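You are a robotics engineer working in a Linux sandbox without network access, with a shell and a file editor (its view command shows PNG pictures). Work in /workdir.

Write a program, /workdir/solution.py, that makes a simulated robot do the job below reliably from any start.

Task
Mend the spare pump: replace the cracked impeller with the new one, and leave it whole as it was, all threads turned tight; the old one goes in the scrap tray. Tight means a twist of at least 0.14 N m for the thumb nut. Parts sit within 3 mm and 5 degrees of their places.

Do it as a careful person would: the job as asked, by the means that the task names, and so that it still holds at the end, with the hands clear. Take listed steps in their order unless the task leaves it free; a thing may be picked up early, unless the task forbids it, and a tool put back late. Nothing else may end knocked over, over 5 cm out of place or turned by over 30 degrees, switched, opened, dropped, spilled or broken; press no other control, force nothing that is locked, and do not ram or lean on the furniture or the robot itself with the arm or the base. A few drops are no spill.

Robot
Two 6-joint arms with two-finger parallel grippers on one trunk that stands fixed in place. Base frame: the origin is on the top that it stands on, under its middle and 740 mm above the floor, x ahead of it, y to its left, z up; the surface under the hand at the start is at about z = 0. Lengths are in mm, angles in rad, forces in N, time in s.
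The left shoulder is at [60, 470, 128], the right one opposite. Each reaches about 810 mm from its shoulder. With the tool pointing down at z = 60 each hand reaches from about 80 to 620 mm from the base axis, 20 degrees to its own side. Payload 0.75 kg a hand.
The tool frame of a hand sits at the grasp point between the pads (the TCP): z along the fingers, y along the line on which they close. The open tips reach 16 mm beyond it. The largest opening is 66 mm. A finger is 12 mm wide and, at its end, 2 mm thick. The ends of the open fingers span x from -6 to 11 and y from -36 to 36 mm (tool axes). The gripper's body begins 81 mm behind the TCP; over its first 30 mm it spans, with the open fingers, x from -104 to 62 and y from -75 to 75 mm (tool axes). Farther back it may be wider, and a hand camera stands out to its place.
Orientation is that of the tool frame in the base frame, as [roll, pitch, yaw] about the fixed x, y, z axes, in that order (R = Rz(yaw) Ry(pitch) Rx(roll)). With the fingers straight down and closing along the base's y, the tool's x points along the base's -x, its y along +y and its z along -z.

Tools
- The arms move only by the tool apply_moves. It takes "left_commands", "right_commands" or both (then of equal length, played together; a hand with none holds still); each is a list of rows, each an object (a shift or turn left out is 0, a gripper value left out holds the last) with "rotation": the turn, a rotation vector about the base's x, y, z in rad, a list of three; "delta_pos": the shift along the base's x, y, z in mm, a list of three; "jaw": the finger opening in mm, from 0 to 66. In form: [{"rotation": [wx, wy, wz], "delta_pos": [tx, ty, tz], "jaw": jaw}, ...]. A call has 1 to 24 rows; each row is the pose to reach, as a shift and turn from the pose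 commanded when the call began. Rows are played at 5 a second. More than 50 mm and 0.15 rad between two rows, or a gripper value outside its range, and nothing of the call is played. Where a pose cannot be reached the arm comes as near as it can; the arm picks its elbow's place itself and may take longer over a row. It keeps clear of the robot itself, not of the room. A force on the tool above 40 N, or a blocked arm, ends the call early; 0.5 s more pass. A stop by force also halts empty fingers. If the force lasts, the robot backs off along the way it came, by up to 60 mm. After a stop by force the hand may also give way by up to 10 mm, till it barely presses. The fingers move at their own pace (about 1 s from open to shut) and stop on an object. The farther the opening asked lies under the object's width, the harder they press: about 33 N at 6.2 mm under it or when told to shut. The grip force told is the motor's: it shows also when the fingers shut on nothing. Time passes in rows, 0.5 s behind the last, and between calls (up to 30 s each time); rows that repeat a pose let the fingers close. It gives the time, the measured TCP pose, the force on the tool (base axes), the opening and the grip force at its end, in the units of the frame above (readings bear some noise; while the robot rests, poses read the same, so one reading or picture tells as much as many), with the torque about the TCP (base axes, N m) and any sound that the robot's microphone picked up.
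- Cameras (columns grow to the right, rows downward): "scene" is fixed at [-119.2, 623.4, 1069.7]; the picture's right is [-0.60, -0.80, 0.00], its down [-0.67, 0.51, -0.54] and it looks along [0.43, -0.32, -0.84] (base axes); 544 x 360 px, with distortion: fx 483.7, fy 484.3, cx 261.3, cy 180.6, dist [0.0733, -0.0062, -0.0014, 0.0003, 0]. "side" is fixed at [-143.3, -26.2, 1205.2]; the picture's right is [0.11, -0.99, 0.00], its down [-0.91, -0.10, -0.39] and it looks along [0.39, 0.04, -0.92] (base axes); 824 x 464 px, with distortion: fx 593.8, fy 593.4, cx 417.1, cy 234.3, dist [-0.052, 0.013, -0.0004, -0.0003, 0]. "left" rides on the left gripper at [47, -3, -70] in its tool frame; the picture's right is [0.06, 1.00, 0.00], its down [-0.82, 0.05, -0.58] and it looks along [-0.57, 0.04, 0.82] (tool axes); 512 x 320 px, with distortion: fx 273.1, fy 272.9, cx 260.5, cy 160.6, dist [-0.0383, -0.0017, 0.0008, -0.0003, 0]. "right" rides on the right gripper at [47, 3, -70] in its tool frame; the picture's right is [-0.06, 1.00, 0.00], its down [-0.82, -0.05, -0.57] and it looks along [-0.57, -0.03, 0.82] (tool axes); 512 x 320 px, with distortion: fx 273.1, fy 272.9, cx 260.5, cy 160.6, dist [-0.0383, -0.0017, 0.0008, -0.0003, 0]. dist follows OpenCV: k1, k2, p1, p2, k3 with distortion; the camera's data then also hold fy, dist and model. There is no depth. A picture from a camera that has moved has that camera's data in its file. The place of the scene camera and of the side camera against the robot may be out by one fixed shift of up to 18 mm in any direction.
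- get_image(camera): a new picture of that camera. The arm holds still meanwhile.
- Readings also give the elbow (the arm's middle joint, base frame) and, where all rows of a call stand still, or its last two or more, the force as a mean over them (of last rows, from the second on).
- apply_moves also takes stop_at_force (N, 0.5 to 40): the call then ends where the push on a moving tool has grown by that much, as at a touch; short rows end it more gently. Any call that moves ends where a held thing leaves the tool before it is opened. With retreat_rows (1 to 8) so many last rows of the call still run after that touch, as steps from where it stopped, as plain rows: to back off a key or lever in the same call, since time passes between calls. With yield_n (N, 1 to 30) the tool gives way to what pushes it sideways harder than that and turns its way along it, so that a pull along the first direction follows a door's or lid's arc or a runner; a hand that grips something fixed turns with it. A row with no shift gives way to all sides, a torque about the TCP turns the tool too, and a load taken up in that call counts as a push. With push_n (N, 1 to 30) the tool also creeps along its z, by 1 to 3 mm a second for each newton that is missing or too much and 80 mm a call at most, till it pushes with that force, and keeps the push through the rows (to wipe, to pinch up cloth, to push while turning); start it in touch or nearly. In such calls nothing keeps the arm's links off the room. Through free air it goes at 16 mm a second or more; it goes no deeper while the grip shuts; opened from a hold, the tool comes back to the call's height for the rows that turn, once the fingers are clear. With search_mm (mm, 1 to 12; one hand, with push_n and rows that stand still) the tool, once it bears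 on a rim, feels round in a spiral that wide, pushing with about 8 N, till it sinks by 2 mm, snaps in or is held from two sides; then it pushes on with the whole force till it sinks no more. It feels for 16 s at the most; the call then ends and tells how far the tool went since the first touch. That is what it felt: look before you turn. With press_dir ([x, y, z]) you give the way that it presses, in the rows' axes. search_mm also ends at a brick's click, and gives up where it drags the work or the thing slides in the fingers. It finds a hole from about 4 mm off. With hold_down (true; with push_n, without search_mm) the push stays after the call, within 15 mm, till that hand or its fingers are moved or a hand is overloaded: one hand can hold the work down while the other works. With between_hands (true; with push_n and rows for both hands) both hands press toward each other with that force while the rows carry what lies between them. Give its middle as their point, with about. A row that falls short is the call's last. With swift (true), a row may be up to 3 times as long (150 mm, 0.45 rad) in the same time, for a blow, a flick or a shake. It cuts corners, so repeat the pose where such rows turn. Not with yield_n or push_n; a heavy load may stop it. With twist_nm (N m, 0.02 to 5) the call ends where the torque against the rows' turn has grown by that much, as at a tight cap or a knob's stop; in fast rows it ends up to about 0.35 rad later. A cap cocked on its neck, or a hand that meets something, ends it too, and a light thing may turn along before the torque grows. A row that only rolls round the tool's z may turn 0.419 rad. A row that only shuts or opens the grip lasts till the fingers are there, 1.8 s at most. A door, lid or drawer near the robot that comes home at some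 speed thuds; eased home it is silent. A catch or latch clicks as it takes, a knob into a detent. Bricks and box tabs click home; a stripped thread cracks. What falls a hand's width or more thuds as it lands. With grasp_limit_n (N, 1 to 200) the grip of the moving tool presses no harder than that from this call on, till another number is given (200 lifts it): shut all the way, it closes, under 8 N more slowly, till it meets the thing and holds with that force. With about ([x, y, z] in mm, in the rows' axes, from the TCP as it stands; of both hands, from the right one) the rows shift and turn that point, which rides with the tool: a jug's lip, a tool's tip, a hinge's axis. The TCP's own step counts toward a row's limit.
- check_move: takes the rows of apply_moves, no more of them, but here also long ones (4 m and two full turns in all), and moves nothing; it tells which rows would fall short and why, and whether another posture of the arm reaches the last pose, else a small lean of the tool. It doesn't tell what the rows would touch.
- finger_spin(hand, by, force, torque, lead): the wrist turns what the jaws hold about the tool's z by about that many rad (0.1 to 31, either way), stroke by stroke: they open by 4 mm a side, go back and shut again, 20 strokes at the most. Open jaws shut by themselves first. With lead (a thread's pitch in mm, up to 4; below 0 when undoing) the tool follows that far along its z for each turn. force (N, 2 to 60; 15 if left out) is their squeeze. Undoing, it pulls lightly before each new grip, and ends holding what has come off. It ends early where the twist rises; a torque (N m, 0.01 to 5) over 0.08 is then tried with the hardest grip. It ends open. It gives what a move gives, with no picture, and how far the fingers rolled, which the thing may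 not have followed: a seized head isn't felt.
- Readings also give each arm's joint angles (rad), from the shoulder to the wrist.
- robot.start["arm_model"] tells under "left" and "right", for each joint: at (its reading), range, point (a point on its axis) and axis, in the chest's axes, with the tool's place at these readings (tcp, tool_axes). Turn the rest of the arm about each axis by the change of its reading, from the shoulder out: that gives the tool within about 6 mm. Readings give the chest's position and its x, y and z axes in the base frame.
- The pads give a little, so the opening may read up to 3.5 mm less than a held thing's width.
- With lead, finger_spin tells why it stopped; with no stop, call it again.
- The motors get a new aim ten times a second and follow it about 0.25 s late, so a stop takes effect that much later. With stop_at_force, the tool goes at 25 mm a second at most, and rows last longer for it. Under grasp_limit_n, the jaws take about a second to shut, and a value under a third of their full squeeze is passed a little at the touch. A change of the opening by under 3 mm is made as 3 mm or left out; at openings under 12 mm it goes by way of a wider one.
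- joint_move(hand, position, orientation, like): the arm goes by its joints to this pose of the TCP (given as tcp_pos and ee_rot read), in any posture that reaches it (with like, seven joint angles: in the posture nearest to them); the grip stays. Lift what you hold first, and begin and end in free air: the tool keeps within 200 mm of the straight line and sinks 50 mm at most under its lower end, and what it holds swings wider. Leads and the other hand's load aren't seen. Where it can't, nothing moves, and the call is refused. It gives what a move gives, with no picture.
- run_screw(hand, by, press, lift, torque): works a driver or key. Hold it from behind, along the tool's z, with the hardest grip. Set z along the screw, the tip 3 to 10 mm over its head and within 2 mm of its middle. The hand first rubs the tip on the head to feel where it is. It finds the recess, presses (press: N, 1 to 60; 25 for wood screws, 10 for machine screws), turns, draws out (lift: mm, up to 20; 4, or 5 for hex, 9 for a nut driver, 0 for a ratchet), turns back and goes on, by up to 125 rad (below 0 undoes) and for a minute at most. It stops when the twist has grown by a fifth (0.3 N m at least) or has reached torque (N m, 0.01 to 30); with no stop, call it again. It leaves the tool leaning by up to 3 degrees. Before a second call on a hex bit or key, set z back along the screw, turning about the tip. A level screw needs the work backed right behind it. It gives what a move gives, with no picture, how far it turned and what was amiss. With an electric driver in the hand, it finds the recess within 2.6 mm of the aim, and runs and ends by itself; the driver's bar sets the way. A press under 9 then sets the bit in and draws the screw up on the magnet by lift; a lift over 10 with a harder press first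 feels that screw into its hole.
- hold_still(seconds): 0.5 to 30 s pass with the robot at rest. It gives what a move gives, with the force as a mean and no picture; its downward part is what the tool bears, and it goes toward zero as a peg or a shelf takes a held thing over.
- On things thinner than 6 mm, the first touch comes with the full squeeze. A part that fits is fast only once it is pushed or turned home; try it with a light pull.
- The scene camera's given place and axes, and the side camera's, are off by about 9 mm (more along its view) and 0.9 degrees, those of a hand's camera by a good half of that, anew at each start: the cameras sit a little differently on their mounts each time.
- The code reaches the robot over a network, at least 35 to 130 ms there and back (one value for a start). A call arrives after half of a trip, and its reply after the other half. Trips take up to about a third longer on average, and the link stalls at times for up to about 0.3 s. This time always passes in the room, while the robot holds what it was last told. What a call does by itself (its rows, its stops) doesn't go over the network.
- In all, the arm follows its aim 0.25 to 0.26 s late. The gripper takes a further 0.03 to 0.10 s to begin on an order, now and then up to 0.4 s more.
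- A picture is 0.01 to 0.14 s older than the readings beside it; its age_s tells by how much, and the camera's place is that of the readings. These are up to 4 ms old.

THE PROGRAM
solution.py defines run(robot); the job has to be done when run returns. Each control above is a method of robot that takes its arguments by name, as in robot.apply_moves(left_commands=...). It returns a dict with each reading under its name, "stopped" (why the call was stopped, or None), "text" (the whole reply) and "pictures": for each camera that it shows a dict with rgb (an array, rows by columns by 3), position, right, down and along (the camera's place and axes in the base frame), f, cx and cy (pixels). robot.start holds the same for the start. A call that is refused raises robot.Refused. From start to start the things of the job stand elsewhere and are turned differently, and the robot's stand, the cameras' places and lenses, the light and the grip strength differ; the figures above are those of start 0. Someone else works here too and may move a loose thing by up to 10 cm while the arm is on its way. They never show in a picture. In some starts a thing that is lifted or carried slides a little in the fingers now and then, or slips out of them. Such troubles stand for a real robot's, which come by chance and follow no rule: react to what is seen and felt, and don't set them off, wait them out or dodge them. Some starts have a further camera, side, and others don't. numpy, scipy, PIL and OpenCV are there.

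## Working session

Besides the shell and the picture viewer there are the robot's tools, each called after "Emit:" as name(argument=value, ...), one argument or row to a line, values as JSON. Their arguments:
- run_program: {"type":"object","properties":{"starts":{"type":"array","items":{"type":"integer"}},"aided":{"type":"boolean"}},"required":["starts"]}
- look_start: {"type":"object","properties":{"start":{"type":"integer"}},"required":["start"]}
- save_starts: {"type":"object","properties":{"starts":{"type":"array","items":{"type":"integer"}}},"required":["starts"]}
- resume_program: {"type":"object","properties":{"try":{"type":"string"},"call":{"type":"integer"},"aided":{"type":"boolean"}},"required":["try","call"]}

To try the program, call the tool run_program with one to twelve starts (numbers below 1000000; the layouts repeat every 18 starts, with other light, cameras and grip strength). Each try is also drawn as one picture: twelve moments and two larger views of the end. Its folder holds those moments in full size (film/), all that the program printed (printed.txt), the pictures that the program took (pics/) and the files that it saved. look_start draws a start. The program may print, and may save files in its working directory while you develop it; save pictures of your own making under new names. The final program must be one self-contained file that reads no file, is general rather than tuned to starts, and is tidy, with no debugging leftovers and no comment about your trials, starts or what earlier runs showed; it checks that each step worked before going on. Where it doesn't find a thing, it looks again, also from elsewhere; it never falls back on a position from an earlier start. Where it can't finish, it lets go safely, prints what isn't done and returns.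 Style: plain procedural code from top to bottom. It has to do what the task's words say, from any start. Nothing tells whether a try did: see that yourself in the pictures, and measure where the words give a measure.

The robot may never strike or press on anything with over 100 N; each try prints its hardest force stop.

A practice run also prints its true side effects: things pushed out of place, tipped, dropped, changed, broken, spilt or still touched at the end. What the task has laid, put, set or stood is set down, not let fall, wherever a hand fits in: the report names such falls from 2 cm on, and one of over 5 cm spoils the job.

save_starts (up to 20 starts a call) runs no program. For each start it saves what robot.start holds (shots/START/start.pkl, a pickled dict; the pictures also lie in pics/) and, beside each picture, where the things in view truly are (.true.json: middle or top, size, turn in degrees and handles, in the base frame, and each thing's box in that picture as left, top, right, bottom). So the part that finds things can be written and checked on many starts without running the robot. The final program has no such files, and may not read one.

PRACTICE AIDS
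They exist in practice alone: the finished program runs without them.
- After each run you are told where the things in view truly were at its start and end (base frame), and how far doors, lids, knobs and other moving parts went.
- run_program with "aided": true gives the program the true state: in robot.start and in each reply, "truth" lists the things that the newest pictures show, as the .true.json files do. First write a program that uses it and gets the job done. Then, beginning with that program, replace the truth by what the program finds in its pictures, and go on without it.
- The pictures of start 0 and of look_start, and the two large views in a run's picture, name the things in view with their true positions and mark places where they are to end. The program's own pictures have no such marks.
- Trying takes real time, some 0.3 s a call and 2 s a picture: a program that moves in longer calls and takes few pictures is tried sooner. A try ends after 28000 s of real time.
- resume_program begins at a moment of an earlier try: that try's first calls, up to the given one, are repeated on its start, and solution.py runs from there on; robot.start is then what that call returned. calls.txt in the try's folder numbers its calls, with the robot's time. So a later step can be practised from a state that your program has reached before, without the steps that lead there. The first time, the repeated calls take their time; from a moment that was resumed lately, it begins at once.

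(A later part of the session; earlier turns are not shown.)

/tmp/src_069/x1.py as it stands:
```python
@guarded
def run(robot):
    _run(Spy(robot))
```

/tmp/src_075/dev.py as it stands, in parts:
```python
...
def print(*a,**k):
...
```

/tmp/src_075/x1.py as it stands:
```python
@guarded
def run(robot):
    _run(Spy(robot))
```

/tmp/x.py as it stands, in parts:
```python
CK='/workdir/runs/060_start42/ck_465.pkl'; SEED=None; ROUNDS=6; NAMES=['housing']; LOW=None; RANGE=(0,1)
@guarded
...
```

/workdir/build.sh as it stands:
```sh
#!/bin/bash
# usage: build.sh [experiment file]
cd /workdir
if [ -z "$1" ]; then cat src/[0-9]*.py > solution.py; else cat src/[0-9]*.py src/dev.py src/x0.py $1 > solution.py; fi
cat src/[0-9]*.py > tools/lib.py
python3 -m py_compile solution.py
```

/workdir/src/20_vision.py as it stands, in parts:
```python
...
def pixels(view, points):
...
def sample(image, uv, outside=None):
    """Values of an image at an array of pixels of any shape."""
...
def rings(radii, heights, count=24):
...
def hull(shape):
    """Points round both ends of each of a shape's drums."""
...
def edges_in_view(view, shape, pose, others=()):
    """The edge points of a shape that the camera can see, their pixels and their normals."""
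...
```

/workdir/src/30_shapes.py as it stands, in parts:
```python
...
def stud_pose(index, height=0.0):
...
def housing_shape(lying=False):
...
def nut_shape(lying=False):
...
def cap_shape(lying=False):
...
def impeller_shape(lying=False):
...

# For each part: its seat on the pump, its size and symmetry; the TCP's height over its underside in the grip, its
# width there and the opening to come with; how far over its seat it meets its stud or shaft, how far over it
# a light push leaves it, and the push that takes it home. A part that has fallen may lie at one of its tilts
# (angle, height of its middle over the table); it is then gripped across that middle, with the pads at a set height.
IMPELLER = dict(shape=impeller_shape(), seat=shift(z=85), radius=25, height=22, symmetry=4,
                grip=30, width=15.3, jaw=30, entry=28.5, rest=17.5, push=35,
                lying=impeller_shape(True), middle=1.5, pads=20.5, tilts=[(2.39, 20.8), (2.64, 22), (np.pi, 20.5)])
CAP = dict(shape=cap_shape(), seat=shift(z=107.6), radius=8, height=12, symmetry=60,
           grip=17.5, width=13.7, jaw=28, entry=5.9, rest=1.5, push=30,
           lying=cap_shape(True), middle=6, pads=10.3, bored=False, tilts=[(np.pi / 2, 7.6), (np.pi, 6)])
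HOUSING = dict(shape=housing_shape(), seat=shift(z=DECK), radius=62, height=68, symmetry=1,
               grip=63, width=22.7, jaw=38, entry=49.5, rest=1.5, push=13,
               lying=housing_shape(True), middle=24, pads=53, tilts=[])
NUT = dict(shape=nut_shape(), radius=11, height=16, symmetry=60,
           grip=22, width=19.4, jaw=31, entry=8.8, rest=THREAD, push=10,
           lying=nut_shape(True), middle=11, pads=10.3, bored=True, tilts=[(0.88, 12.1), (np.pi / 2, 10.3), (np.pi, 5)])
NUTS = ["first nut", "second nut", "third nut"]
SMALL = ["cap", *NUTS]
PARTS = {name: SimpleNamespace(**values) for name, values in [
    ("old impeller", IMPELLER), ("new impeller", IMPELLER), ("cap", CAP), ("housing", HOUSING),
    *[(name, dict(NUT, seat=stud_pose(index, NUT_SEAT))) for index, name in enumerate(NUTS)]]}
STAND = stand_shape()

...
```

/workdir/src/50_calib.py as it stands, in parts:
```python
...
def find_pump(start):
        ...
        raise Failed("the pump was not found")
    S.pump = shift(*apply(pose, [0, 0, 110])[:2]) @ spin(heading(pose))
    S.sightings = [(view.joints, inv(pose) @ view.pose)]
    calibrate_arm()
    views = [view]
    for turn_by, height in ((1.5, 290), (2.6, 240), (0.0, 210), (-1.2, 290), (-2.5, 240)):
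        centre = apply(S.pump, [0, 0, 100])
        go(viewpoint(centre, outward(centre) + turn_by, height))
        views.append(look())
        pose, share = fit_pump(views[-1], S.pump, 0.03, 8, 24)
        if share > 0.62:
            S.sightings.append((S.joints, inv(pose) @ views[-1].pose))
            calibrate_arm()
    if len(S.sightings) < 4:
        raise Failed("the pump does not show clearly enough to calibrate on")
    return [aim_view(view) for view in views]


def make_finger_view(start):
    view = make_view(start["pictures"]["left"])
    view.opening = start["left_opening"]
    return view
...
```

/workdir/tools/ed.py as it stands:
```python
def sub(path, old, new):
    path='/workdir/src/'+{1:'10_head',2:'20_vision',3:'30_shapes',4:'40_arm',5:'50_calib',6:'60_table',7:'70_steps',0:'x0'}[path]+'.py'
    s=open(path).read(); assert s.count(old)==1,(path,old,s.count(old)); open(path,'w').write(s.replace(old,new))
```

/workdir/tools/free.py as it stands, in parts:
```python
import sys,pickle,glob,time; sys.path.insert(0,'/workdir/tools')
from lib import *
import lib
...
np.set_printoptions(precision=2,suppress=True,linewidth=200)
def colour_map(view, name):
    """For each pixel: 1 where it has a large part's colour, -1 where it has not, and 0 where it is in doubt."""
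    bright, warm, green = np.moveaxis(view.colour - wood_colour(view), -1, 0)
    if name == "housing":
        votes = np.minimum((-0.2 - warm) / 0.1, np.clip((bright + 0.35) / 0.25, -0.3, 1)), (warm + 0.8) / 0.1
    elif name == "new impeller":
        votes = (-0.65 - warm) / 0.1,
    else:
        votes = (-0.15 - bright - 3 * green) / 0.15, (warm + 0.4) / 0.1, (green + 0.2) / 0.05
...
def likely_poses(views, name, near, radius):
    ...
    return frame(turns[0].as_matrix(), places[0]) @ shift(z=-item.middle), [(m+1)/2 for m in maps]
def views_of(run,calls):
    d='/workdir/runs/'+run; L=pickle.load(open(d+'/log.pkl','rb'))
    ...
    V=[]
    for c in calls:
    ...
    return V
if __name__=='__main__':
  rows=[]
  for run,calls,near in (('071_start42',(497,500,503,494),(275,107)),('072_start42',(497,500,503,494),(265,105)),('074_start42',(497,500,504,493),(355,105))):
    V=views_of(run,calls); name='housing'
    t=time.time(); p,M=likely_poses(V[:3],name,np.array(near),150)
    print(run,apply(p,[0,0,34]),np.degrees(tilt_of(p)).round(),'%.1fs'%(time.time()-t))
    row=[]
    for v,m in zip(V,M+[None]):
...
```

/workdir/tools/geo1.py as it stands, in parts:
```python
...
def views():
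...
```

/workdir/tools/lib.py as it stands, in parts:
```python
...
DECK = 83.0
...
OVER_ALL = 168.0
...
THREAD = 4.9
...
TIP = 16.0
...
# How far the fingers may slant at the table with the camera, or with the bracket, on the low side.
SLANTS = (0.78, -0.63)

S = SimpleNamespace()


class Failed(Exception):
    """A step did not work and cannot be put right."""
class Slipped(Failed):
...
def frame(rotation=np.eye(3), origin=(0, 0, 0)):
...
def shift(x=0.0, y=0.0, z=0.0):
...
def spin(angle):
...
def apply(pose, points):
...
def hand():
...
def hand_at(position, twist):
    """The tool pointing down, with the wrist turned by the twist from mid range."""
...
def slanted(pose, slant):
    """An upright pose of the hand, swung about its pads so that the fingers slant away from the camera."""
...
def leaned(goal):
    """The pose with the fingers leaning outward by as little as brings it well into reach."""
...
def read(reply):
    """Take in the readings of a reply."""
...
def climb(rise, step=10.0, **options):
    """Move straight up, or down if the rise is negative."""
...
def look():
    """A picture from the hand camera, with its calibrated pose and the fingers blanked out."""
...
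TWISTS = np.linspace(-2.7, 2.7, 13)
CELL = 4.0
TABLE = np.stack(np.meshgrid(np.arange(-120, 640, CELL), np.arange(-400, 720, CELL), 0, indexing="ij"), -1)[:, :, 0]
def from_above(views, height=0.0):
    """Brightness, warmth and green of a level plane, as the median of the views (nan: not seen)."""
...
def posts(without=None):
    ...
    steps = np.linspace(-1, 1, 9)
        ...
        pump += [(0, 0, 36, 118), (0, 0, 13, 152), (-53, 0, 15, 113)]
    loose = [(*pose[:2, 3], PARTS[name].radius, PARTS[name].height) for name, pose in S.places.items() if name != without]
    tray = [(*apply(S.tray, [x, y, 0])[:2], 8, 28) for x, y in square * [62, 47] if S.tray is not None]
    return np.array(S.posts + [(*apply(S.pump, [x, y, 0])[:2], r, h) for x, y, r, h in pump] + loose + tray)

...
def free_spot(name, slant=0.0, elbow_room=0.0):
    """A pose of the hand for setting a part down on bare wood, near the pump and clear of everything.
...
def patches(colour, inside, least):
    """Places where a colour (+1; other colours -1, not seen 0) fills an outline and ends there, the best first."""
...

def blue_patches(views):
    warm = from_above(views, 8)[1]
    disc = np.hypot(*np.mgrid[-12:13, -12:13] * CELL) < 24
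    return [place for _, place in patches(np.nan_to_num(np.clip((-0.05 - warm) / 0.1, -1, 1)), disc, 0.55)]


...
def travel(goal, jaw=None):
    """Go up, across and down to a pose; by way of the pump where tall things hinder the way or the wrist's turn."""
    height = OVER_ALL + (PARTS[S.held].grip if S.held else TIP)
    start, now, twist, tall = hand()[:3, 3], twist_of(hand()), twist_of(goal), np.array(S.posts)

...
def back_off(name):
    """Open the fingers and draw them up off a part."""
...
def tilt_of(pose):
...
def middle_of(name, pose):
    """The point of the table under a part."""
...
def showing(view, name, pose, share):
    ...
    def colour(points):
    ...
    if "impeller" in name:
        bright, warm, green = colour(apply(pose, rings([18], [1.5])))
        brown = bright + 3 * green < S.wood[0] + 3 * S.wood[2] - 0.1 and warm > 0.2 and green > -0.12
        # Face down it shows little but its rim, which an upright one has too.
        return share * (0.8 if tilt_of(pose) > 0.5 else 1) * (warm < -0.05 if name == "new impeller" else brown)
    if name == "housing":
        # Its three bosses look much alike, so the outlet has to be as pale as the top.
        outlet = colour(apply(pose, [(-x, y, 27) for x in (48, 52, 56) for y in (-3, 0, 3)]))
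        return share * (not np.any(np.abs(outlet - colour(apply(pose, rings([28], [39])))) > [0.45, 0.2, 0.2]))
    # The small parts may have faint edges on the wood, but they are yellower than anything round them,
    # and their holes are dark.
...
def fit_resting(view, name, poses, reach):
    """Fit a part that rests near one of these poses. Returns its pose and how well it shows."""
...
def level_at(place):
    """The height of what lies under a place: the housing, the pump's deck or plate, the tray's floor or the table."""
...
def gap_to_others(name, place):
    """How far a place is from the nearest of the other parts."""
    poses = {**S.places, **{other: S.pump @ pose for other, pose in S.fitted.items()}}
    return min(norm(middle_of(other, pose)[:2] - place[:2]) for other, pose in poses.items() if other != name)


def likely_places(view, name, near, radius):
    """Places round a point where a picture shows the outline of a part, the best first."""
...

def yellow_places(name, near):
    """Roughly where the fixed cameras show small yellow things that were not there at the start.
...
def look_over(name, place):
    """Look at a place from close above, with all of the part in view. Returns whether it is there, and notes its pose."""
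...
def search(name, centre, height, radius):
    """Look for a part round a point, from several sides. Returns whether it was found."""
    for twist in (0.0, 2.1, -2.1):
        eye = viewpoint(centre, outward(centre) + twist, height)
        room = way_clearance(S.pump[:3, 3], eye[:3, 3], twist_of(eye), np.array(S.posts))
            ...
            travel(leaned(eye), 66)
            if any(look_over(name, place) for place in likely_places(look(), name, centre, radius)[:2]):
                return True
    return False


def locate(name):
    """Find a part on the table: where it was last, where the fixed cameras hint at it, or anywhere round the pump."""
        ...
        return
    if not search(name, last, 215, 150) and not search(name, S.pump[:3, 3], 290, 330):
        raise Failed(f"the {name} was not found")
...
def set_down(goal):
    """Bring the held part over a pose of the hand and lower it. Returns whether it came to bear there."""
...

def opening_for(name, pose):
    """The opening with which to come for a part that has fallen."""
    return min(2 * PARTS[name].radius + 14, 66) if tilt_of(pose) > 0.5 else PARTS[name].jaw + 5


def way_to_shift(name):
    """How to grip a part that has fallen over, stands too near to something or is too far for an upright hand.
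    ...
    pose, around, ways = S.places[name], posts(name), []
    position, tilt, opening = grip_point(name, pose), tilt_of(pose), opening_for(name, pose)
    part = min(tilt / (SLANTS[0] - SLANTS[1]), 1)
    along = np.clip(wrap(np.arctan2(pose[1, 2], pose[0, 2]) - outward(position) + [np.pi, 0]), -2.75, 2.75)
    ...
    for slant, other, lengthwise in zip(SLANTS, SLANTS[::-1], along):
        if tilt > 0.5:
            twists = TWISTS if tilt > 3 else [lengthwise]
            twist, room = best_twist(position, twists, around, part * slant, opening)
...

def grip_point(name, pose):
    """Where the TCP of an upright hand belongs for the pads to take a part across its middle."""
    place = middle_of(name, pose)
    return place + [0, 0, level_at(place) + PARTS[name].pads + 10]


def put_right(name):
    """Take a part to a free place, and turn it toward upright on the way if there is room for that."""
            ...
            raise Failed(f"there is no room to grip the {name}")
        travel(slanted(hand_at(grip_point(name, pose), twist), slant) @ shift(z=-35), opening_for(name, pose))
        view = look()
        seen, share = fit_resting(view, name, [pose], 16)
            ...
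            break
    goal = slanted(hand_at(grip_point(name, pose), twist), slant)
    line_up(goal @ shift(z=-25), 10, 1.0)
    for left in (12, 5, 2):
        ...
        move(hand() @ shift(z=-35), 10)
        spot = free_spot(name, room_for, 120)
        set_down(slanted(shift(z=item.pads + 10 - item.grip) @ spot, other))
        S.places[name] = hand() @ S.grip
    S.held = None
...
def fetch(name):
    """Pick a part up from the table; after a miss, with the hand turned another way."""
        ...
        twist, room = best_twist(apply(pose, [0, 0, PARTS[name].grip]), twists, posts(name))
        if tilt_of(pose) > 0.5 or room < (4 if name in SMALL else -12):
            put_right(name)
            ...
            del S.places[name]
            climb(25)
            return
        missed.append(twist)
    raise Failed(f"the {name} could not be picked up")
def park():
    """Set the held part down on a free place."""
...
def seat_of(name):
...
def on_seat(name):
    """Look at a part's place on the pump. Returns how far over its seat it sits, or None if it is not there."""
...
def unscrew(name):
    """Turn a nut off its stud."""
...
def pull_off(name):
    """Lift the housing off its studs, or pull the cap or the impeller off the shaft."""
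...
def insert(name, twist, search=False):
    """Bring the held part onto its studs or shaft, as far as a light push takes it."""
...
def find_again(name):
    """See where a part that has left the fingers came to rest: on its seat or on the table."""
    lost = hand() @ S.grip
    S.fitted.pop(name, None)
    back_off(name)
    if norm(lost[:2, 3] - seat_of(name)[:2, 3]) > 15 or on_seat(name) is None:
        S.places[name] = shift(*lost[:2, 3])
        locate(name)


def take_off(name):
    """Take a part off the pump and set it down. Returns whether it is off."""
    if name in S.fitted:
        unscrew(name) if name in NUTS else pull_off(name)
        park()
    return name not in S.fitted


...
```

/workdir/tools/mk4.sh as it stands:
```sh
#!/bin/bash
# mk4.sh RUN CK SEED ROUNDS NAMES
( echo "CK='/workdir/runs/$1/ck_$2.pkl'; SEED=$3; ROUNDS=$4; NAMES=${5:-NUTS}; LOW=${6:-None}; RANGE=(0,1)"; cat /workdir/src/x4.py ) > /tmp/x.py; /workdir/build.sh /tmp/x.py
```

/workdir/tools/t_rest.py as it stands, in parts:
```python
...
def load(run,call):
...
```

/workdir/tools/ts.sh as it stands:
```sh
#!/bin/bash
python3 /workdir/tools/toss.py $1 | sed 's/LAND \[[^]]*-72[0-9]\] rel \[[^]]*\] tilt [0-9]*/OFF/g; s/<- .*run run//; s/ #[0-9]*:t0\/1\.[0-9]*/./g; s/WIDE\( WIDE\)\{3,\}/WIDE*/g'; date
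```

View /workdir/view/a.png

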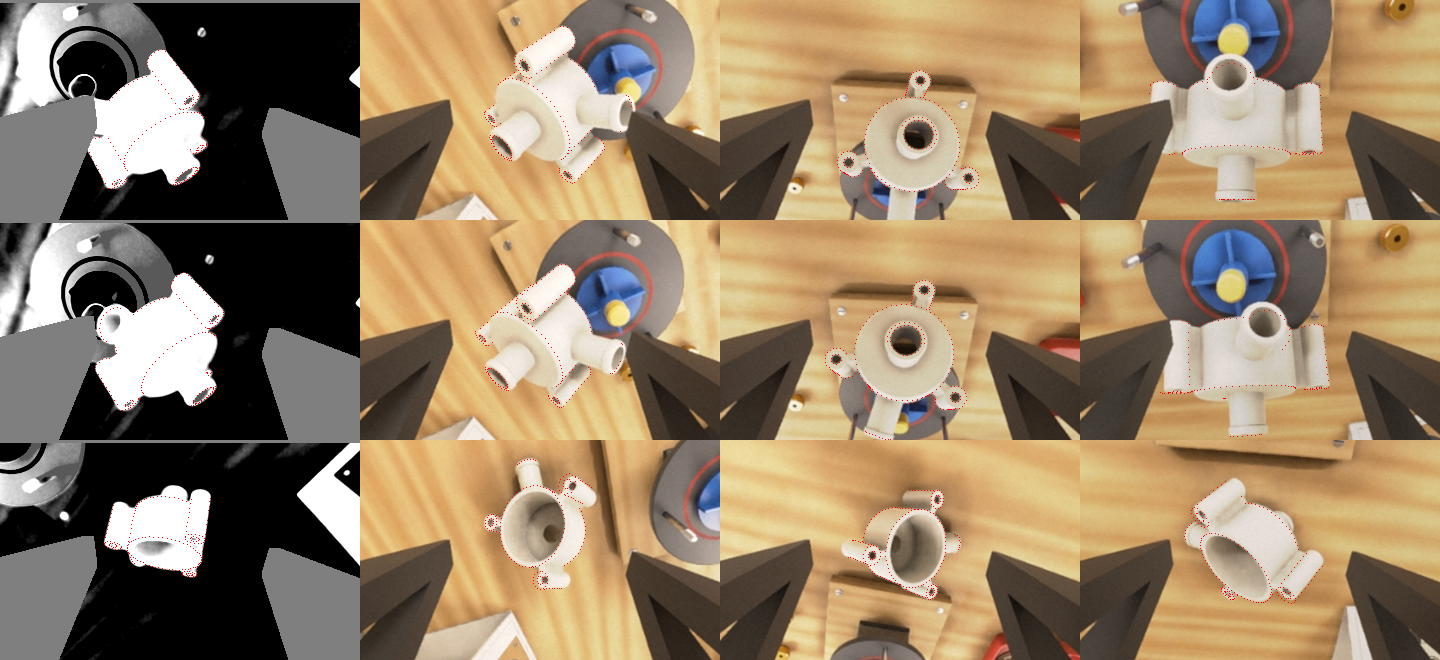

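```bash
cd /workdir && cat > /tmp/t2.py <<'EOF'
import sys; sys.path.insert(0,'/workdir/tools')
from free import *
from scipy.spatial import ConvexHull
P=np.vstack([apply(it[1],rings(it[2:3],it[3:],48)) for it in PARTS['housing'].shape if it[0]=='drum'])
for com in ([-2,0,25],[-2,0,30],[0,0,20]):
  com=np.array(com,float)
  D=Rotation.random(3000,1).apply([0,0,1])
  for s in np.geomspace(0.05,0.002,300):
    h=((P-com)@D.T); i=h.argmax(0); g=(P-com)[i]; g-=D*(g*D).sum(1)[:,None]
    D=D-s*g/(norm(g,axis=1)[:,None]+1e-9); D/=norm(D,axis=1)[:,None]
  out={}
  for d in D:
    t=np.degrees(np.arccos(-d[2])); k=(int(round(t/4)*4), int(round(np.degrees(np.arctan2(d[1],d[0]))/10)*10) if 5<t<175 else 0)
    out.setdefault(k,[]).append(((P-com)@d).max())
  print(com,[(k,len(v),round(np.mean(v),1)) for k,v in sorted(out.items()) if len(v)>15])
V=views_of('074_start42',(497,500,504)); p,_=likely_poses(V,'housing',np.array([355,105]),150)
d=-p[2,:3]; print(np.degrees(np.arctan2(d[1],d[0])),[(round(apply(p,P[96*k:96*k+96])[:,2].min(),1)) for k in range(6)])
EOF
OMP_NUM_THREADS=1 python3 /tmp/t2.py
```

```text
[-2.  0. 25.] [((0, 0), 831, np.float64(25.0)), ((88, -140), 47, np.float64(51.3)), ((88, -60), 198, np.float64(36.1)), ((88, 60), 221, np.float64(36.1)), ((88, 140), 41, np.float64(51.3)), ((92, -140), 63, np.float64(51.3)), ((92, -60), 195, np.float64(36.0)), ((92, 60), 189, np.float64(36.0)), ((92, 140), 50, np.float64(51.3)), ((128, -60), 309, np.float64(37.1)), ((128, 60), 249, np.float64(37.1)), ((140, -160), 269, np.float64(39.1)), ((140, 160), 263, np.float64(39.1)), ((180, 0), 62, np.float64(42.8))]
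[-2.  0. 30.] [((0, 0), 725, np.float64(30.0)), ((88, -60), 194, np.float64(36.1)), ((88, 60), 189, np.float64(36.1)), ((88, 140), 21, np.float64(51.3)), ((92, -140), 89, np.float64(51.3)), ((92, -60), 189, np.float64(36.0)), ((92, 60), 204, np.float64(36.0)), ((92, 140), 72, np.float64(51.3)), ((128, -60), 334, np.float64(33.9)), ((128, 60), 281, np.float64(33.9)), ((140, -160), 301, np.float64(35.4)), ((140, 160), 280, np.float64(35.4)), ((180, 0), 76, np.float64(37.8))]
[ 0.  0. 20.] [((0, 0), 948, np.float64(20.0)), ((88, -140), 51, np.float64(52.8)), ((88, -60), 184, np.float64(34.9)), ((88, 60), 205, np.float64(34.9)), ((88, 140), 38, np.float64(52.8)), ((92, -140), 60, np.float64(52.8)), ((92, -60), 227, np.float64(34.9)), ((92, 60), 219, np.float64(34.9)), ((92, 140), 46, np.float64(52.8)), ((128, -60), 289, np.float64(39.3)), ((128, 60), 226, np.float64(39.3)), ((140, -160), 204, np.float64(44.1)), ((140, 160), 221, np.float64(44.1)), ((180, 0), 52, np.float64(47.8))]
centre [348. 104.  34.] 93.100494
cover 14650.475110650063
152.8776495582037 [np.float64(5.0), np.float64(-3.0), np.float64(0.2), np.float64(47.9), np.float64(-2.3), np.float64(22.4)]
```

```bash
cd /workdir/tools && cat > /tmp/e3.py <<'EOF'
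from ed import sub
import re
p='/workdir/src/30_shapes.py'; s=open(p).read()
a=s.index('# For each part: its seat'); b=s.index('NUTS = [')
s=s[:a]+'''# For each part: its seat on the pump, its size and symmetry; the TCP's height over its underside in the grip, its
# width there and the opening to come with; how far over its seat it meets its stud or shaft, how far over it
# a light push leaves it, and the push that takes it home.
# For when it has fallen: the height of its middle, its usual tilts (angle, height of the middle over the table),
# and its holds (greatest tilt, opening to come with, points of which the pads take the highest).
IMPELLER = dict(shape=impeller_shape(), seat=shift(z=85), radius=25, height=22, symmetry=4,
                grip=30, width=15.3, jaw=30, entry=28.5, rest=17.5, push=35,
                lying=impeller_shape(True), middle=1.5, tilts=[(2.39, 20.8), (2.64, 22), (np.pi, 20.5)],
                holds=[(0.8, 35, [(0, 0, 20.5)]), (np.pi, 64, [(0, 0, 1.5)])])
CAP = dict(shape=cap_shape(), seat=shift(z=107.6), radius=8, height=12, symmetry=60,
           grip=17.5, width=13.7, jaw=28, entry=5.9, rest=1.5, push=30,
           lying=cap_shape(True), middle=6, tilts=[(np.pi / 2, 7.6), (np.pi, 6)],
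           holds=[(np.pi, 31, [(0, 0, 6)])], bored=False)
HOUSING = dict(shape=housing_shape(), seat=shift(z=DECK), radius=62, height=68, symmetry=1,
               grip=63, width=22.7, jaw=38, entry=49.5, rest=1.5, push=13,
               lying=housing_shape(True), middle=24, tilts=[],
               holds=[(1.9, 42, [(0, 0, 55)]), (np.pi, 34, [stud_pose(index, 26)[:3, 3] for index in range(3)])])
NUT = dict(shape=nut_shape(), radius=11, height=16, symmetry=60,
           grip=22, width=19.4, jaw=31, entry=8.8, rest=THREAD, push=10,
           lying=nut_shape(True), middle=11, tilts=[(0.88, 12.1), (np.pi / 2, 10.3), (np.pi, 5)],
           holds=[(np.pi, 36, [(0, 0, 11)])], bored=True)
'''+s[b:]
open(p,'w').write(s)
sub(3,'''PARTS = {name: SimpleNamespace(**values) for name, values in [''','''PARTS = {name: SimpleNamespace(**values, hull=hull(values["shape"])) for name, values in [''')
sub(1,'''SLANTS = (0.78, -0.63)
''','''SLANTS = (0.78, -0.63)
# A part that is tilted by more than this is put right before it is picked up.
ASKEW = 0.12
''')
sub(6,'''    loose = [(*pose[:2, 3], PARTS[name].radius, PARTS[name].height) for name, pose in S.places.items() if name != without]
''','''    loose = [(*middle_of(name, pose)[:2], PARTS[name].radius, apply(pose, PARTS[name].hull)[:, 2].max())
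             for name, pose in S.places.items() if name != without]
''')
sub(6,'''def blue_patches(views):
    warm = from_above(views, 8)[1]
    disc = np.hypot(*np.mgrid[-12:13, -12:13] * CELL) < 24
    return [place for _, place in patches(np.nan_to_num(np.clip((-0.05 - warm) / 0.1, -1, 1)), disc, 0.55)]
''','''def likeness(name, bright, warm, green):
    """How well a colour suits the white housing, the blue impeller or the brown one, from -1 to 1."""
    if name == "housing":
        votes = [(S.wood[1] - 0.2 - warm) / 0.1, (warm + 0.25) / 0.1, np.maximum((bright - S.wood[0] + 0.35) / 0.25, -0.3)]
    elif name == "new impeller":
        votes = [(-0.05 - warm) / 0.1]
    else:
        votes = [(S.wood[0] - bright + 3 * (S.wood[2] - green) - 0.1) / 0.15, (warm - 0.2) / 0.1, (green + 0.12) / 0.05]
    return np.clip(np.min(votes, 0), -1, 1)


def blue_patches(views):
    blue = np.nan_to_num(likeness("new impeller", *from_above(views, 8)))
    return [place for _, place in patches(blue, np.hypot(*np.mgrid[-12:13, -12:13] * CELL) < 24, 0.55)]
''')
sub(7,'''    height = OVER_ALL + (PARTS[S.held].grip if S.held else TIP)
''','''    height = OVER_ALL + (apply(S.grip, PARTS[S.held].hull)[:, 2].max() if S.held else TIP)
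''')
sub(7,'''        bright, warm, green = colour(apply(pose, rings([18], [1.5])))
        brown = bright + 3 * green < S.wood[0] + 3 * S.wood[2] - 0.1 and warm > 0.2 and green > -0.12
        # Face down it shows little but its rim, which an upright one has too.
        return share * (0.8 if tilt_of(pose) > 0.5 else 1) * (warm < -0.05 if name == "new impeller" else brown)
    if name == "housing":
        # Its three bosses look much alike, so the outlet has to be as pale as the top.
        outlet = colour(apply(pose, [(-x, y, 27) for x in (48, 52, 56) for y in (-3, 0, 3)]))
        return share * (not np.any(np.abs(outlet - colour(apply(pose, rings([28], [39])))) > [0.45, 0.2, 0.2]))
''','''        # Face down it shows little but its rim, which an upright one has too.
        return share * (0.8 if tilt_of(pose) > 2 else 1) * (likeness(name, *colour(apply(pose, rings([18], [1.5])))) > 0)
    if name == "housing":
        # Its three bosses look much alike, so it is told by its outlet, where that is in view.
        outlet = colour(apply(pose, [(-x, y, 22) for x in (48, 52, 56) for y in (-3, 0, 3)]))
        return share * (not likeness(name, *outlet) < -0.25)
''')
sub(7,'''    return min(norm(middle_of(other, pose)[:2] - place[:2]) for other, pose in poses.items() if other != name)
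''','''    gaps = [norm(middle_of(other, pose)[:2] - place[:2]) for other, pose in poses.items() if other != name]
    return min(gaps) if name in SMALL else np.inf
''')
sub(7,'''    """How far a place is from the nearest of the other parts."""''','''    """How far a place is from the nearest other part, where that could be mistaken for this one."""''')
sub(7,'''def yellow_places(name, near):''','''def likely_pose(views, name, near, radius):
    """The pose, at any tilt and height, in which a large part's silhouette best covers its colour in all the views."""
    item, random = PARTS[name], np.random.default_rng(0)
    maps = [likeness(name, *view.colour.transpose(2, 0, 1)).astype(np.float32) * (1 - view.blind) for view in views]

    def covered(points):
        total = 0
        for view, image in zip(views, maps):
            silhouette = np.zeros(image.shape, np.uint8)
            for drum in np.round(8 * pixels(view, points)).astype(np.int32).reshape(-1, 24, 2):
                cv2.fillConvexPoly(silhouette, cv2.convexHull(drum), 1, shift=3)
            total += cv2.mean(image, silhouette)[0] * cv2.countNonZero(silhouette)
        return total

    spots = TABLE[::3, ::3][S.open[::3, ::3] & (norm(TABLE[::3, ::3] - near * [1, 1, 0], axis=2) < radius)]
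    spots = np.vstack([spots + [0, 0, z] for z in range(10, 170, 12)])
    ball = 0.6 * item.radius * Rotation.random(40, random).apply([0, 0, 1])
    filled = sum(sample(image, pixels(view, spots[:, None] + ball), 0).sum(1) for view, image in zip(views, maps))
    turns, places = Rotation.random(1500, random), np.tile(spots[filled.argmax()], (1500, 1))
    for size in np.geomspace(0.25, 0.01, 20):
        turns = Rotation.from_rotvec(random.normal(0, size, places.shape)) * turns
        places = places + random.normal(0, 25 * size, places.shape)
        scores = [covered(points) for points in (item.hull - [0, 0, item.middle]) @ turns.inv().as_matrix() + places[:, None]]
        best = np.repeat(np.argsort(scores)[:-101:-1], 5)
        turns, places = turns[best], places[best]
    return frame(turns[0].as_matrix(), places[0]) @ shift(z=-item.middle)


def yellow_places(name, near):''')
sub(7,'''    for twist in (0.0, 2.1, -2.1):
        eye =''','''    views = []
    for twist in (0.0, 2.1, -2.1):
        eye =''')
sub(7,'''            if any(look_over(name, place) for place in likely_places(look(), name, centre, radius)[:2]):
                return True
    return False
''','''            views.append(look())
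            if any(look_over(name, place) for place in likely_places(views[-1], name, centre, radius)[:2]):
                return True
    if name in SMALL or len(views) < 2:
        return False
    # A large part may also lean on something, or hang on a stud.
    pose = likely_pose(views, name, centre, radius)
    poses = [pose @ spin(k * np.pi / 12) for k in range(6 if "impeller" in name else 1)]
    pose, share = max((fit_resting(view, name, poses, 6) for view in views), key=lambda trial: trial[1])
    if share > 0.55:
        S.places[name] = pose
    return share > 0.55
''')
sub(7,'''    if not search(name, last, 215, 150) and''','''    if not search(name, last, 205 + 0.6 * PARTS[name].height, 150) and''')
sub(7,'''def opening_for(name, pose):
    """The opening with which to come for a part that has fallen."""
    return min(2 * PARTS[name].radius + 14, 66) if tilt_of(pose) > 0.5 else PARTS[name].jaw + 5
''','''def hold_on(name, pose):
    """Where the TCP of an upright hand belongs for the pads to take a fallen part, and the opening to come with."""
    opening, points = next(hold[1:] for hold in PARTS[name].holds if tilt_of(pose) <= hold[0])
    x, y, z = max(apply(pose, points), key=lambda point: point[2])
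    return np.array([x, y, max(z, level_at([x, y, 0]) + 10.3) + 10]), opening
''')
sub(7,'''def grip_point(name, pose):
    """Where the TCP of an upright hand belongs for the pads to take a part across its middle."""
    place = middle_of(name, pose)
    return place + [0, 0, level_at(place) + PARTS[name].pads + 10]


''','')
sub(7,'''    position, tilt, opening = grip_point(name, pose), tilt_of(pose), opening_for(name, pose)
''','''    (position, opening), tilt = hold_on(name, pose), tilt_of(pose)
''')
sub(7,'''        if tilt > 0.5:
            twists = TWISTS''','''        if tilt > ASKEW:
            twists = TWISTS''')
sub(7,'''        travel(slanted(hand_at(grip_point(name, pose), twist), slant) @ shift(z=-35), opening_for(name, pose))
''','''        position, opening = hold_on(name, pose)
        travel(slanted(hand_at(position, twist), slant) @ shift(z=-35), opening)
''')
sub(7,'''    goal = slanted(hand_at(grip_point(name, pose), twist), slant)
''','''    goal = slanted(hand_at(hold_on(name, pose)[0], twist), slant)
''')
sub(7,'''        spot = free_spot(name, room_for, 120)
        set_down(slanted(shift(z=item.pads + 10 - item.grip) @ spot, other))
''','''        spot = slanted(free_spot(name, room_for, 120), other)
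        points = apply(spot @ S.grip, item.hull)
        set_down(shift(*spot[:2, 3] - points[:, :2].mean(0), -points[:, 2].min()) @ spot)
''')
sub(7,'''        if tilt_of(pose) > 0.5 or room <''','''        if tilt_of(pose) > ASKEW or room <''')
sub(7,'''            climb(25)
            return
        missed''','''            climb(max(25, PARTS[name].entry + 10))
            return
        missed''')
sub(7,'''    lost = hand() @ S.grip
    S.fitted.pop(name, None)
    back_off(name)
    if norm(lost[:2, 3] - seat_of(name)[:2, 3]) > 15 or on_seat(name) is None:
        S.places[name] = shift(*lost[:2, 3])
        locate(name)
''','''    lost = middle_of(name, hand() @ S.grip)
    S.fitted.pop(name, None)
    S.places[name] = shift(*lost)
    back_off(name)
    if name != "housing" and norm(lost[:2] - seat_of(name)[:2, 3]) < 15 and on_seat(name) is not None:
        del S.places[name]
    else:
        locate(name)
''')
sub(7,'''    """Take a part off the pump and set it down. Returns whether it is off."""
    if name in S.fitted:
        unscrew(name) if name in NUTS else pull_off(name)
        park()
    return name not in S.fitted
''','''    """Take a part off its seat, or off wherever on the pump it has fallen, and set it down. Returns whether it is off."""
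    if name in S.fitted:
        unscrew(name) if name in NUTS else pull_off(name)
    elif name == "housing" or S.places[name][2, 3] > DECK / 2:
        fetch(name)
    if S.held:
        park()
    return name not in S.fitted
''')
EOF
python3 - < /tmp/e3.py; cd .. && ./build.sh src/x1.py && python3 - <<'EOF'
s=open('tools/free.py').read()
a=s.index('def colour_map'); b=s.index('def views_of'); c=s.index("if __name__")
s=s[:a]+s[b:c]+'''if __name__=='__main__':
  for run,calls,near in (('071_start42',(497,500,503,494),(275,107,0)),('072_start42',(497,500,503,494),(265,105,0)),('074_start42',(497,500,504,493),(355,105,0)),('074_start42',(507,519,522),(200,100,0))):
    V=views_of(run,calls); name='housing'
    t=time.time(); p=likely_pose(V[:3],name,np.array(near),150 if len(calls)>3 else 330)
    print(run,apply(p,[0,0,34]),np.degrees(tilt_of(p)).round(),'low %.1f'%apply(p,PARTS[name].hull)[:,2].min(),'%.1fs'%(time.time()-t),[round(fit_resting(v,name,[p],6)[1],2) for v in V])
    S.places[name]=p; print(hold_on(name,p),np.array(way_to_shift(name)))
'''
open('tools/free.py','w').write(s)
EOF
cd tools && sed -i 's/^from lib import \*$/from lib import */' free.py && OMP_NUM_THREADS=1 python3 free.py 2>&1 | tail -20
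```

```text
071_start42 [270.12  96.76 110.2 ] 43.0 low 47.3 5.9s [0.77, 0.74, 0.75, 0.6]
(array([284.38,  95.33, 135.55]), 42) [18.28 -2.21  0.42 -0.34 -0.34]
072_start42 [270.65 102.16 109.84] 42.0 low 48.5 5.8s [0.72, 0.74, 0.8, 0.62]
(array([284.7 , 102.06, 135.45]), 42) [17.72 -2.13  0.41 -0.33 -0.33]
074_start42 [345.59 113.31  30.71] 141.0 low -3.1 5.6s [0.72, 0.68, 0.78, 0.63]
(array([348.42, 148.48,  74.23]), 34) [25.    2.75 -0.63  0.78  0.78]
074_start42 [  1.44 220.75  53.34] 156.0 low 17.6 5.1s [0.0, 0.03, 0.26]
(array([  1.54, 264.05,  85.55]), 34) [25.    2.63  0.    0.   -0.63]
```

```bash
cd /workdir/tools && python3 - <<'EOF'
from ed import sub
sub(7,'''            ways.append((room + 60 * (room > 8), room,''','''            ways.append((room + 60 * (room > 8) - 2 * abs(twist), room,''')
EOF
cd .. && cat tools/toss.py && tools/mk4.sh 060_start42 465 None 8 "['housing']"
```

```text
import re,sys
out=''
for l in open('/workdir/runs/%s/trace.txt'%sys.argv[1]):
    m=re.search(r'#(\d+) fit_resting (.*?) share (\S+) .* tilt (\d+) yaw (\S+)',l)
    if m: out+=' #%s:t%s%s/%s'%(m.group(1),m.group(4),'y%.0f'%float(m.group(5)) if 20<int(m.group(4))<160 else '',m.group(3))
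    elif l.startswith('TOSS'): out+='\n'+re.sub(r'\.\d*','',re.sub(r' +',' ',re.sub('from.*rel','rel',l.strip())))
    elif l.startswith('LAND'): out+=' '+re.sub(r'\.\d*','',re.sub(r' +',' ',l.strip()))
    elif 'way_to_shift' in l: out+=' SHIFT'+re.sub(r' +',',',l[l.index('['):].strip())
    elif 'yellow' in l: out+=' Y'+re.sub(r'\.0| ','',l[l.index('['):].strip())
    elif l.startswith('GOT'): out+=' GOT'
    elif 'likely' in l: out+=' WIDE'
    elif re.search(r'(grasp\(\)|lower_to\(.*?\)) 0.0',l): out+=' MISS'
    elif 'FAILED' in l or 'passed its limit' in l or 'Error' in l: out+=' '+l.strip()[:120]
print(out)
```

Emit:
resume_program(
  try="060_start42",
  call=465,
  aided=true,
)

```text
start 42: the program ran to its end; ended at 1845 s after 389 calls; force stops 0; side effects: none; picture: runs/076_start42/film.png
truly, at the start (base frame, mm): new impeller middle [318.0, 285.0, 11.0], turned -131.0 degrees; pump housing middle [195.0, 100.0, 117.0], turned -90.0 degrees; thumb nut middle [248.0, 100.0, 132.0], turned -90.0 degrees; thumb nut middle [180.0, 144.0, 132.0], turned -90.0 degrees; thumb nut middle [180.0, 56.0, 132.0], turned -90.0 degrees; scrap top [185.0, -120.0, 4.0], turned -90.0 degrees; leaflet middle [508.0, 426.0, 133.0], turned -87.0 degrees
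truly, at the end (base frame, mm): new impeller middle [200.0, 100.0, 96.0], turned 180.0 degrees; pump housing middle [265.0, 99.0, 114.0], turned -94.0 degrees; shaft cap middle [200.0, 100.0, 114.0], turned -90.0 degrees; thumb nut middle [201.0, 231.0, 8.0], turned 162.0 degrees; thumb nut middle [68.0, 126.0, 8.0], turned 60.0 degrees; thumb nut middle [129.0, 237.0, 8.0], turned -165.0 degrees; cracked impeller middle [179.0, -100.0, 15.0], turned -90.0 degrees; scrap top [185.0, -120.0, 4.0], turned -90.0 degrees; scrap tray middle [185.0, -120.0, 14.0], turned -90.0 degrees; leaflet middle [508.0, 426.0, 133.0], turned -87.0 degrees
```

```bash
cd /workdir && tools/ts.sh 076_start42 | cut -c1-500
```

```text
 #469:t0/0.91 #472:t0/0.87 GOT
TOSS 0 housing rel [ 0 1 154] LAND [196 90 130] rel [ -8 -13 130] tilt 3 #493:t0/0.39 WIDE WIDE WIDE #502:t4/0.82 #502:t3/0.88 #502:t3/0.83 #504:t0/0.41 WIDE WIDE WIDE #514:t3/0.83 #514:t3/0.86 #514:t3/0.87 #517:t3/0.83 GOT
TOSS 1 housing rel [ 3 -2 166 ] LAND [190 107 144] rel [-13 4 144] tilt 14 #535:t0/0.33 WIDE WIDE WIDE #544:t14/0.88 #544:t14/0.86 #544:t14/0.86 #546:t0/0.32 WIDE #551:t0/0.25 WIDE WIDE #557:t13/0.89 #557:t13/0.84 #557:t13/0.89 SHIFT[25.,1.18,0.13,-0.1,-0.1,] #560:t13/0.85 #582:t0/0.91 #587:t0/0.87 GOT
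TOSS 2 housing rel [ -0 1 156] LAND [195 99 117] rel [ -9 -4 117] tilt 0 #609:t0/0.90 #611:t0/0.88 #613:t0/0.89 GOT
TOSS 3 housing rel [ -0 1 155] LAND [195 99 117] rel [ -9 -4 117] tilt 0 #628:t0/0.89 #630:t0/0.89 #632:t0/0.87 GOT
TOSS 4 housing rel [ -0 -0 163] LAND [196 101 117] rel [ -8 -2 117] tilt 0 #652:t0/0.92 #654:t0/0.93 #656:t0/0.89 GOT
TOSS 5 housing rel [ 0 1 146] LAND [206 122 125] rel [ 3 19 125] tilt 14 #675:t0/0.40 WIDE WIDE WIDE #684:t14/0.85 #684:t15/0.82 #684:t15/0.85 #686:t0/0.32 WIDE #692:t0/0.19 WIDE WIDE #699:t15/0.85 #699:t15/0.80 #699:t15/0.85 SHIFT[18.62,-2.48,-0.32,-0.32,-0.32] #701:t14/0.88 #730:t0/0.90 #734:t0/0.92 GOT
TOSS 6 housing rel [ 69 0 161] LAND [265 98 114] rel [ 61 -6 114] tilt 43 #752:t0/0.29 WIDE WIDE WIDE #763:t0/0.23 #763:t42y5/0.78 #763:t43y5/0.74 #763:t43y5/0.81 #766:t0/0.32 WIDE WIDE WIDE #777:t0/0.25 #777:t43y5/0.75 #777:t43y5/0.77 #777:t43y5/0.77 SHIFT[20.15,-2.13,0.42,-0.34,-0.34] #781:t43y5/0.77 #809:t0/0.90 #815:t0/0.91 GOT
TOSS 7 housing rel [ 40 0 168] LAND [265 99 114] rel [ 61 -5 114] tilt 43 #840:t0/0.25 WIDE #846:t0/0.20 WIDE #851:t0/0.25 WIDE #854:t42y-6/0.74 #854:t42y-5/0.77 #854:t43y-5/0.78
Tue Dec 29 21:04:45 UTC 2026
```

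```bash
cd /workdir && sed -i 's/RANGE=(0,1)/RANGE=${7:-(0,1)}/' tools/mk4.sh && tools/mk4.sh 060_start42 465 None 10 "['housing']" None "(0.12,0.52)" && head -1 /tmp/x.py
```

```text
CK='/workdir/runs/060_start42/ck_465.pkl'; SEED=None; ROUNDS=10; NAMES=['housing']; LOW=None; RANGE=(0.12,0.52)
```

Emit:
resume_program(
  try="060_start42",
  call=465,
  aided=true,
)

```text
start 42: the program ran to its end; ended at 1200 s after 143 calls; force stops 0; side effects: wp housing was dropped, not set down; picture: runs/077_start42/film.png
truly, at the start (base frame, mm): new impeller middle [318.0, 285.0, 11.0], turned -131.0 degrees; pump housing middle [195.0, 100.0, 117.0], turned -90.0 degrees; thumb nut middle [248.0, 100.0, 132.0], turned -90.0 degrees; thumb nut middle [180.0, 144.0, 132.0], turned -90.0 degrees; thumb nut middle [180.0, 56.0, 132.0], turned -90.0 degrees; scrap top [185.0, -120.0, 4.0], turned -90.0 degrees; leaflet middle [508.0, 426.0, 133.0], turned -87.0 degrees
truly, at the end (base frame, mm): new impeller middle [200.0, 100.0, 96.0], turned 179.0 degrees; pump housing middle [545.0, 101.0, 34.0], turned -4.0 degrees; thumb nut middle [201.0, 231.0, 8.0], turned 162.0 degrees; thumb nut middle [68.0, 126.0, 8.0], turned 60.0 degrees; thumb nut middle [129.0, 237.0, 8.0], turned -165.0 degrees; cracked impeller middle [179.0, -100.0, 15.0], turned -90.0 degrees; scrap top [185.0, -120.0, 4.0], turned -90.0 degrees; scrap tray middle [185.0, -120.0, 14.0], turned -90.0 degrees
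```

```bash
cd /workdir && tools/ts.sh 077_start42 | cut -c1-600
```

```text
 #469:t0/0.89 #472:t0/0.85 GOT
TOSS 0 housing rel [148 2 168 ] LAND [427 60 34] rel [223 -45 34] tilt 0 #493:t0/0.19 WIDE WIDE #504:t0/0.92 #506:t0/0.92 #509:t0/0.83 GOT
TOSS 1 housing rel [135 -21 165] LAND [322 78 40] rel [118 -26 40] tilt 7 #529:t0/0.40 WIDE WIDE WIDE #540:t7/0.90 #540:t7/0.87 #540:t7/0.88 #543:t0/0.35 WIDE WIDE WIDE #553:t7/0.94 #553:t7/0.90 #553:t7/0.88 #557:t7/0.81 GOT
TOSS 2 housing rel [ 84 -14 162] LAND [545 101 34] rel [341 -6 34] tilt 0 #576:t0/0.00 WIDE WIDE WIDE #586:t165/0.14 #586:t166/0.13 #586:t165/0.31 WIDE #593:t0/0.52 WIDE WIDE #605:t0/0.35 #605:t158y90/0.00 #605:t158y86/0.03 #605:t158y87/0.25 #605 FAILED the housing was not found  find_again locate
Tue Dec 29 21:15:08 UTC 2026
```

```bash
cd /workdir/tools && python3 - <<'EOF'
from ed import sub
sub(7,'''    """Find a part on the table: where it was last, where the fixed cameras hint at it, or anywhere round the pump."""
    S.correction, last = frame(), middle_of(name, S.places[name])
    if look_over(name, last):
        return
    if name in SMALL and any(search(name, place, 190, 70) for place in yellow_places(name, last)):
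        return
    if not search(name, last, 205 + 0.6 * PARTS[name].height, 150) and not search(name, S.pump[:3, 3], 290, 330):
        raise Failed(f"the {name} was not found")
''','''    """Find a loose part: where it was last, where the fixed cameras hint at it, or anywhere round the pump."""
    S.correction, last = frame(), middle_of(name, S.places[name])
    if look_over(name, last):
        return
    areas = [(last, 205 + 0.6 * PARTS[name].height, 150), (S.pump[:3, 3], 290, 330)]
    if name in SMALL:
        areas = [(place, 190, 70) for place in yellow_places(name, last)] + areas
    else:
        farther = sorted(S.pump[:3, 3] + rings([260], [0], 6), key=lambda place: norm(place - last))
        areas += [(place, 270, 190) for place in farther]
    if not any(search(name, *area) for area in areas):
        raise Failed(f"the {name} was not found")
''')
sub(7,'''    spots = TABLE[::3, ::3][S.open[::3, ::3] & (norm(TABLE[::3, ::3] - near * [1, 1, 0], axis=2) < radius)]
    spots = np.vstack([spots + [0, 0, z] for z in range(10, 170, 12)])
''','''    spots = np.vstack([spots_round(near, radius, 3) + [0, 0, z] for z in range(10, 170, 12)])
''')
sub(7,'''def likely_places(view, name, near, radius):
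    """Places round a point where a picture shows the outline of a part, the best first."""
    spots = np.vstack([TABLE[::9, ::9][S.open[::9, ::9]], apply(S.pump, rings([24, 46], [0], 6))])
    found = []
    for spot in spots[norm(spots[:, :2] - near[:2], axis=1) < radius]:
''','''def spots_round(near, radius, step):
    """Every so many cells of the open table round a point, with some spots on the pump."""
    spots = np.vstack([TABLE[::step, ::step][S.open[::step, ::step]], apply(S.pump, rings([24, 46], [0], 6))])
    return spots[norm(spots[:, :2] - near[:2], axis=1) < radius]


def likely_places(view, name, near, radius):
    """Places round a point where a picture shows the outline of a part, the best first."""
    found = []
    for spot in spots_round(near, radius, 9):
''')
sub(7,'''    if name in SMALL or len(views) < 2:''','''    if name in SMALL or len(views) < 2 or not len(spots_round(centre, radius, 3)):''')
EOF
cd .. && tools/mk4.sh 060_start42 465 None 8 "['housing']" None "(0.12,0.52)"
```

```text
(no output)
```

Emit:
resume_program(
  try="060_start42",
  call=465,
  aided=true,
)

```text
start 42: the program ran to its end; ended at 1231 s after 119 calls; force stops 0; side effects: none; picture: runs/078_start42/film.png
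truly, at the start (base frame, mm): new impeller middle [318.0, 285.0, 11.0], turned -131.0 degrees; pump housing middle [195.0, 100.0, 117.0], turned -90.0 degrees; thumb nut middle [248.0, 100.0, 132.0], turned -90.0 degrees; thumb nut middle [180.0, 144.0, 132.0], turned -90.0 degrees; thumb nut middle [180.0, 56.0, 132.0], turned -90.0 degrees; scrap top [185.0, -120.0, 4.0], turned -90.0 degrees; leaflet middle [508.0, 426.0, 133.0], turned -87.0 degrees
truly, at the end (base frame, mm): new impeller middle [200.0, 100.0, 96.0], turned 179.0 degrees; pump housing middle [506.0, 83.0, 33.0], turned 9.0 degrees; thumb nut middle [201.0, 231.0, 8.0], turned 162.0 degrees; thumb nut middle [68.0, 126.0, 8.0], turned 60.0 degrees; thumb nut middle [129.0, 237.0, 8.0], turned -165.0 degrees; cracked impeller middle [179.0, -100.0, 15.0], turned -90.0 degrees; scrap top [185.0, -120.0, 4.0], turned -90.0 degrees; scrap tray middle [185.0, -120.0, 14.0], turned -90.0 degrees
```

```bash
cd /workdir && tools/ts.sh 078_start42 | cut -c1-600
```

```text
 #469:t0/0.91 #472:t0/0.85 GOT
TOSS 0 housing rel [ 82 2 165] LAND [506 83 33] rel [302 -23 33] tilt 130 #495:t0/0.13 WIDE WIDE WIDE #505:t119y-166/0.15 #505:t119y-170/0.12 #505:t119y-167/0.19 WIDE #511:t0/0.26 #517:t0/0.25 WIDE WIDE #529:t0/0.44 #533:t0/0.18 #533:t158y84/0.00 #533:t158y82/0.03 #533:t158y85/0.23 WIDE WIDE WIDE #544:t130y-103/0.60 #544:t130y-102/0.67 #544:t130y-101/0.74 #548:t0/0.34 WIDE WIDE WIDE #560:t83y-91/0.00 #560:t83y-91/0.00 #560:t81y-94/0.41 WIDE #570:t0/0.28 WIDE WIDE #581:t0/0.44 #581 FAILED a pose is out of the arm's reach <- locate <genexpr> search <genexpr> look_over leaned
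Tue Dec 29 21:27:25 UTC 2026
```

```bash
cd /workdir && cat > /tmp/t3.py <<'EOF'
import sys; sys.path.insert(0,'/workdir/tools')
from free import *
V=views_of('078_start42',(551,554,560))
for z in (34,74,140,200,260,300):
    best=0
    for r in range(560,820,5):
        try: leaned(hand_at([60+r*0.7,470-r*0.714,z],0)); best=r
        except Failed: pass
    print(z,best,end='; ')
L=pickle.load(open('/workdir/runs/078_start42/log.pkl','rb')); print([l['call'] for l in L])
cs=[l['call'] for l in L if 548<l['call']<=560]
V=views_of('078_start42',cs); name='housing'
p=likely_pose(V,name,np.array([506,83,0]),150); print(p[:3,3],np.degrees(tilt_of(p)))
rows=[[],[]]
for v in V:
    im=v.raw.copy()
    for u in edges_in_view(v,PARTS[name].lying,p)[1]: cv2.circle(im,tuple(np.round(u).astype(int).tolist()),0,(255,0,0),-1)
    rows[0].append(im); rows[1].append(np.dstack([(127+127*likeness(name,*v.colour.transpose(2,0,1))*(1-v.blind)).astype(np.uint8)]*3))
Image.fromarray(np.vstack([np.hstack(r) for r in rows])).save('/workdir/view/a.png')
EOF
OMP_NUM_THREADS=1 python3 /tmp/t3.py
```

```text
34 740; 74 740; 140 725; 200 710; 260 685; 300 660; [469, 472, 495, 498, 501, 505, 508, 511, 517, 523, 526, 529, 533, 538, 541, 544, 548, 552, 555, 560, 564, 570, 575, 578, 581]
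[626.11  58.15 157.28] 82.60015958569298
```

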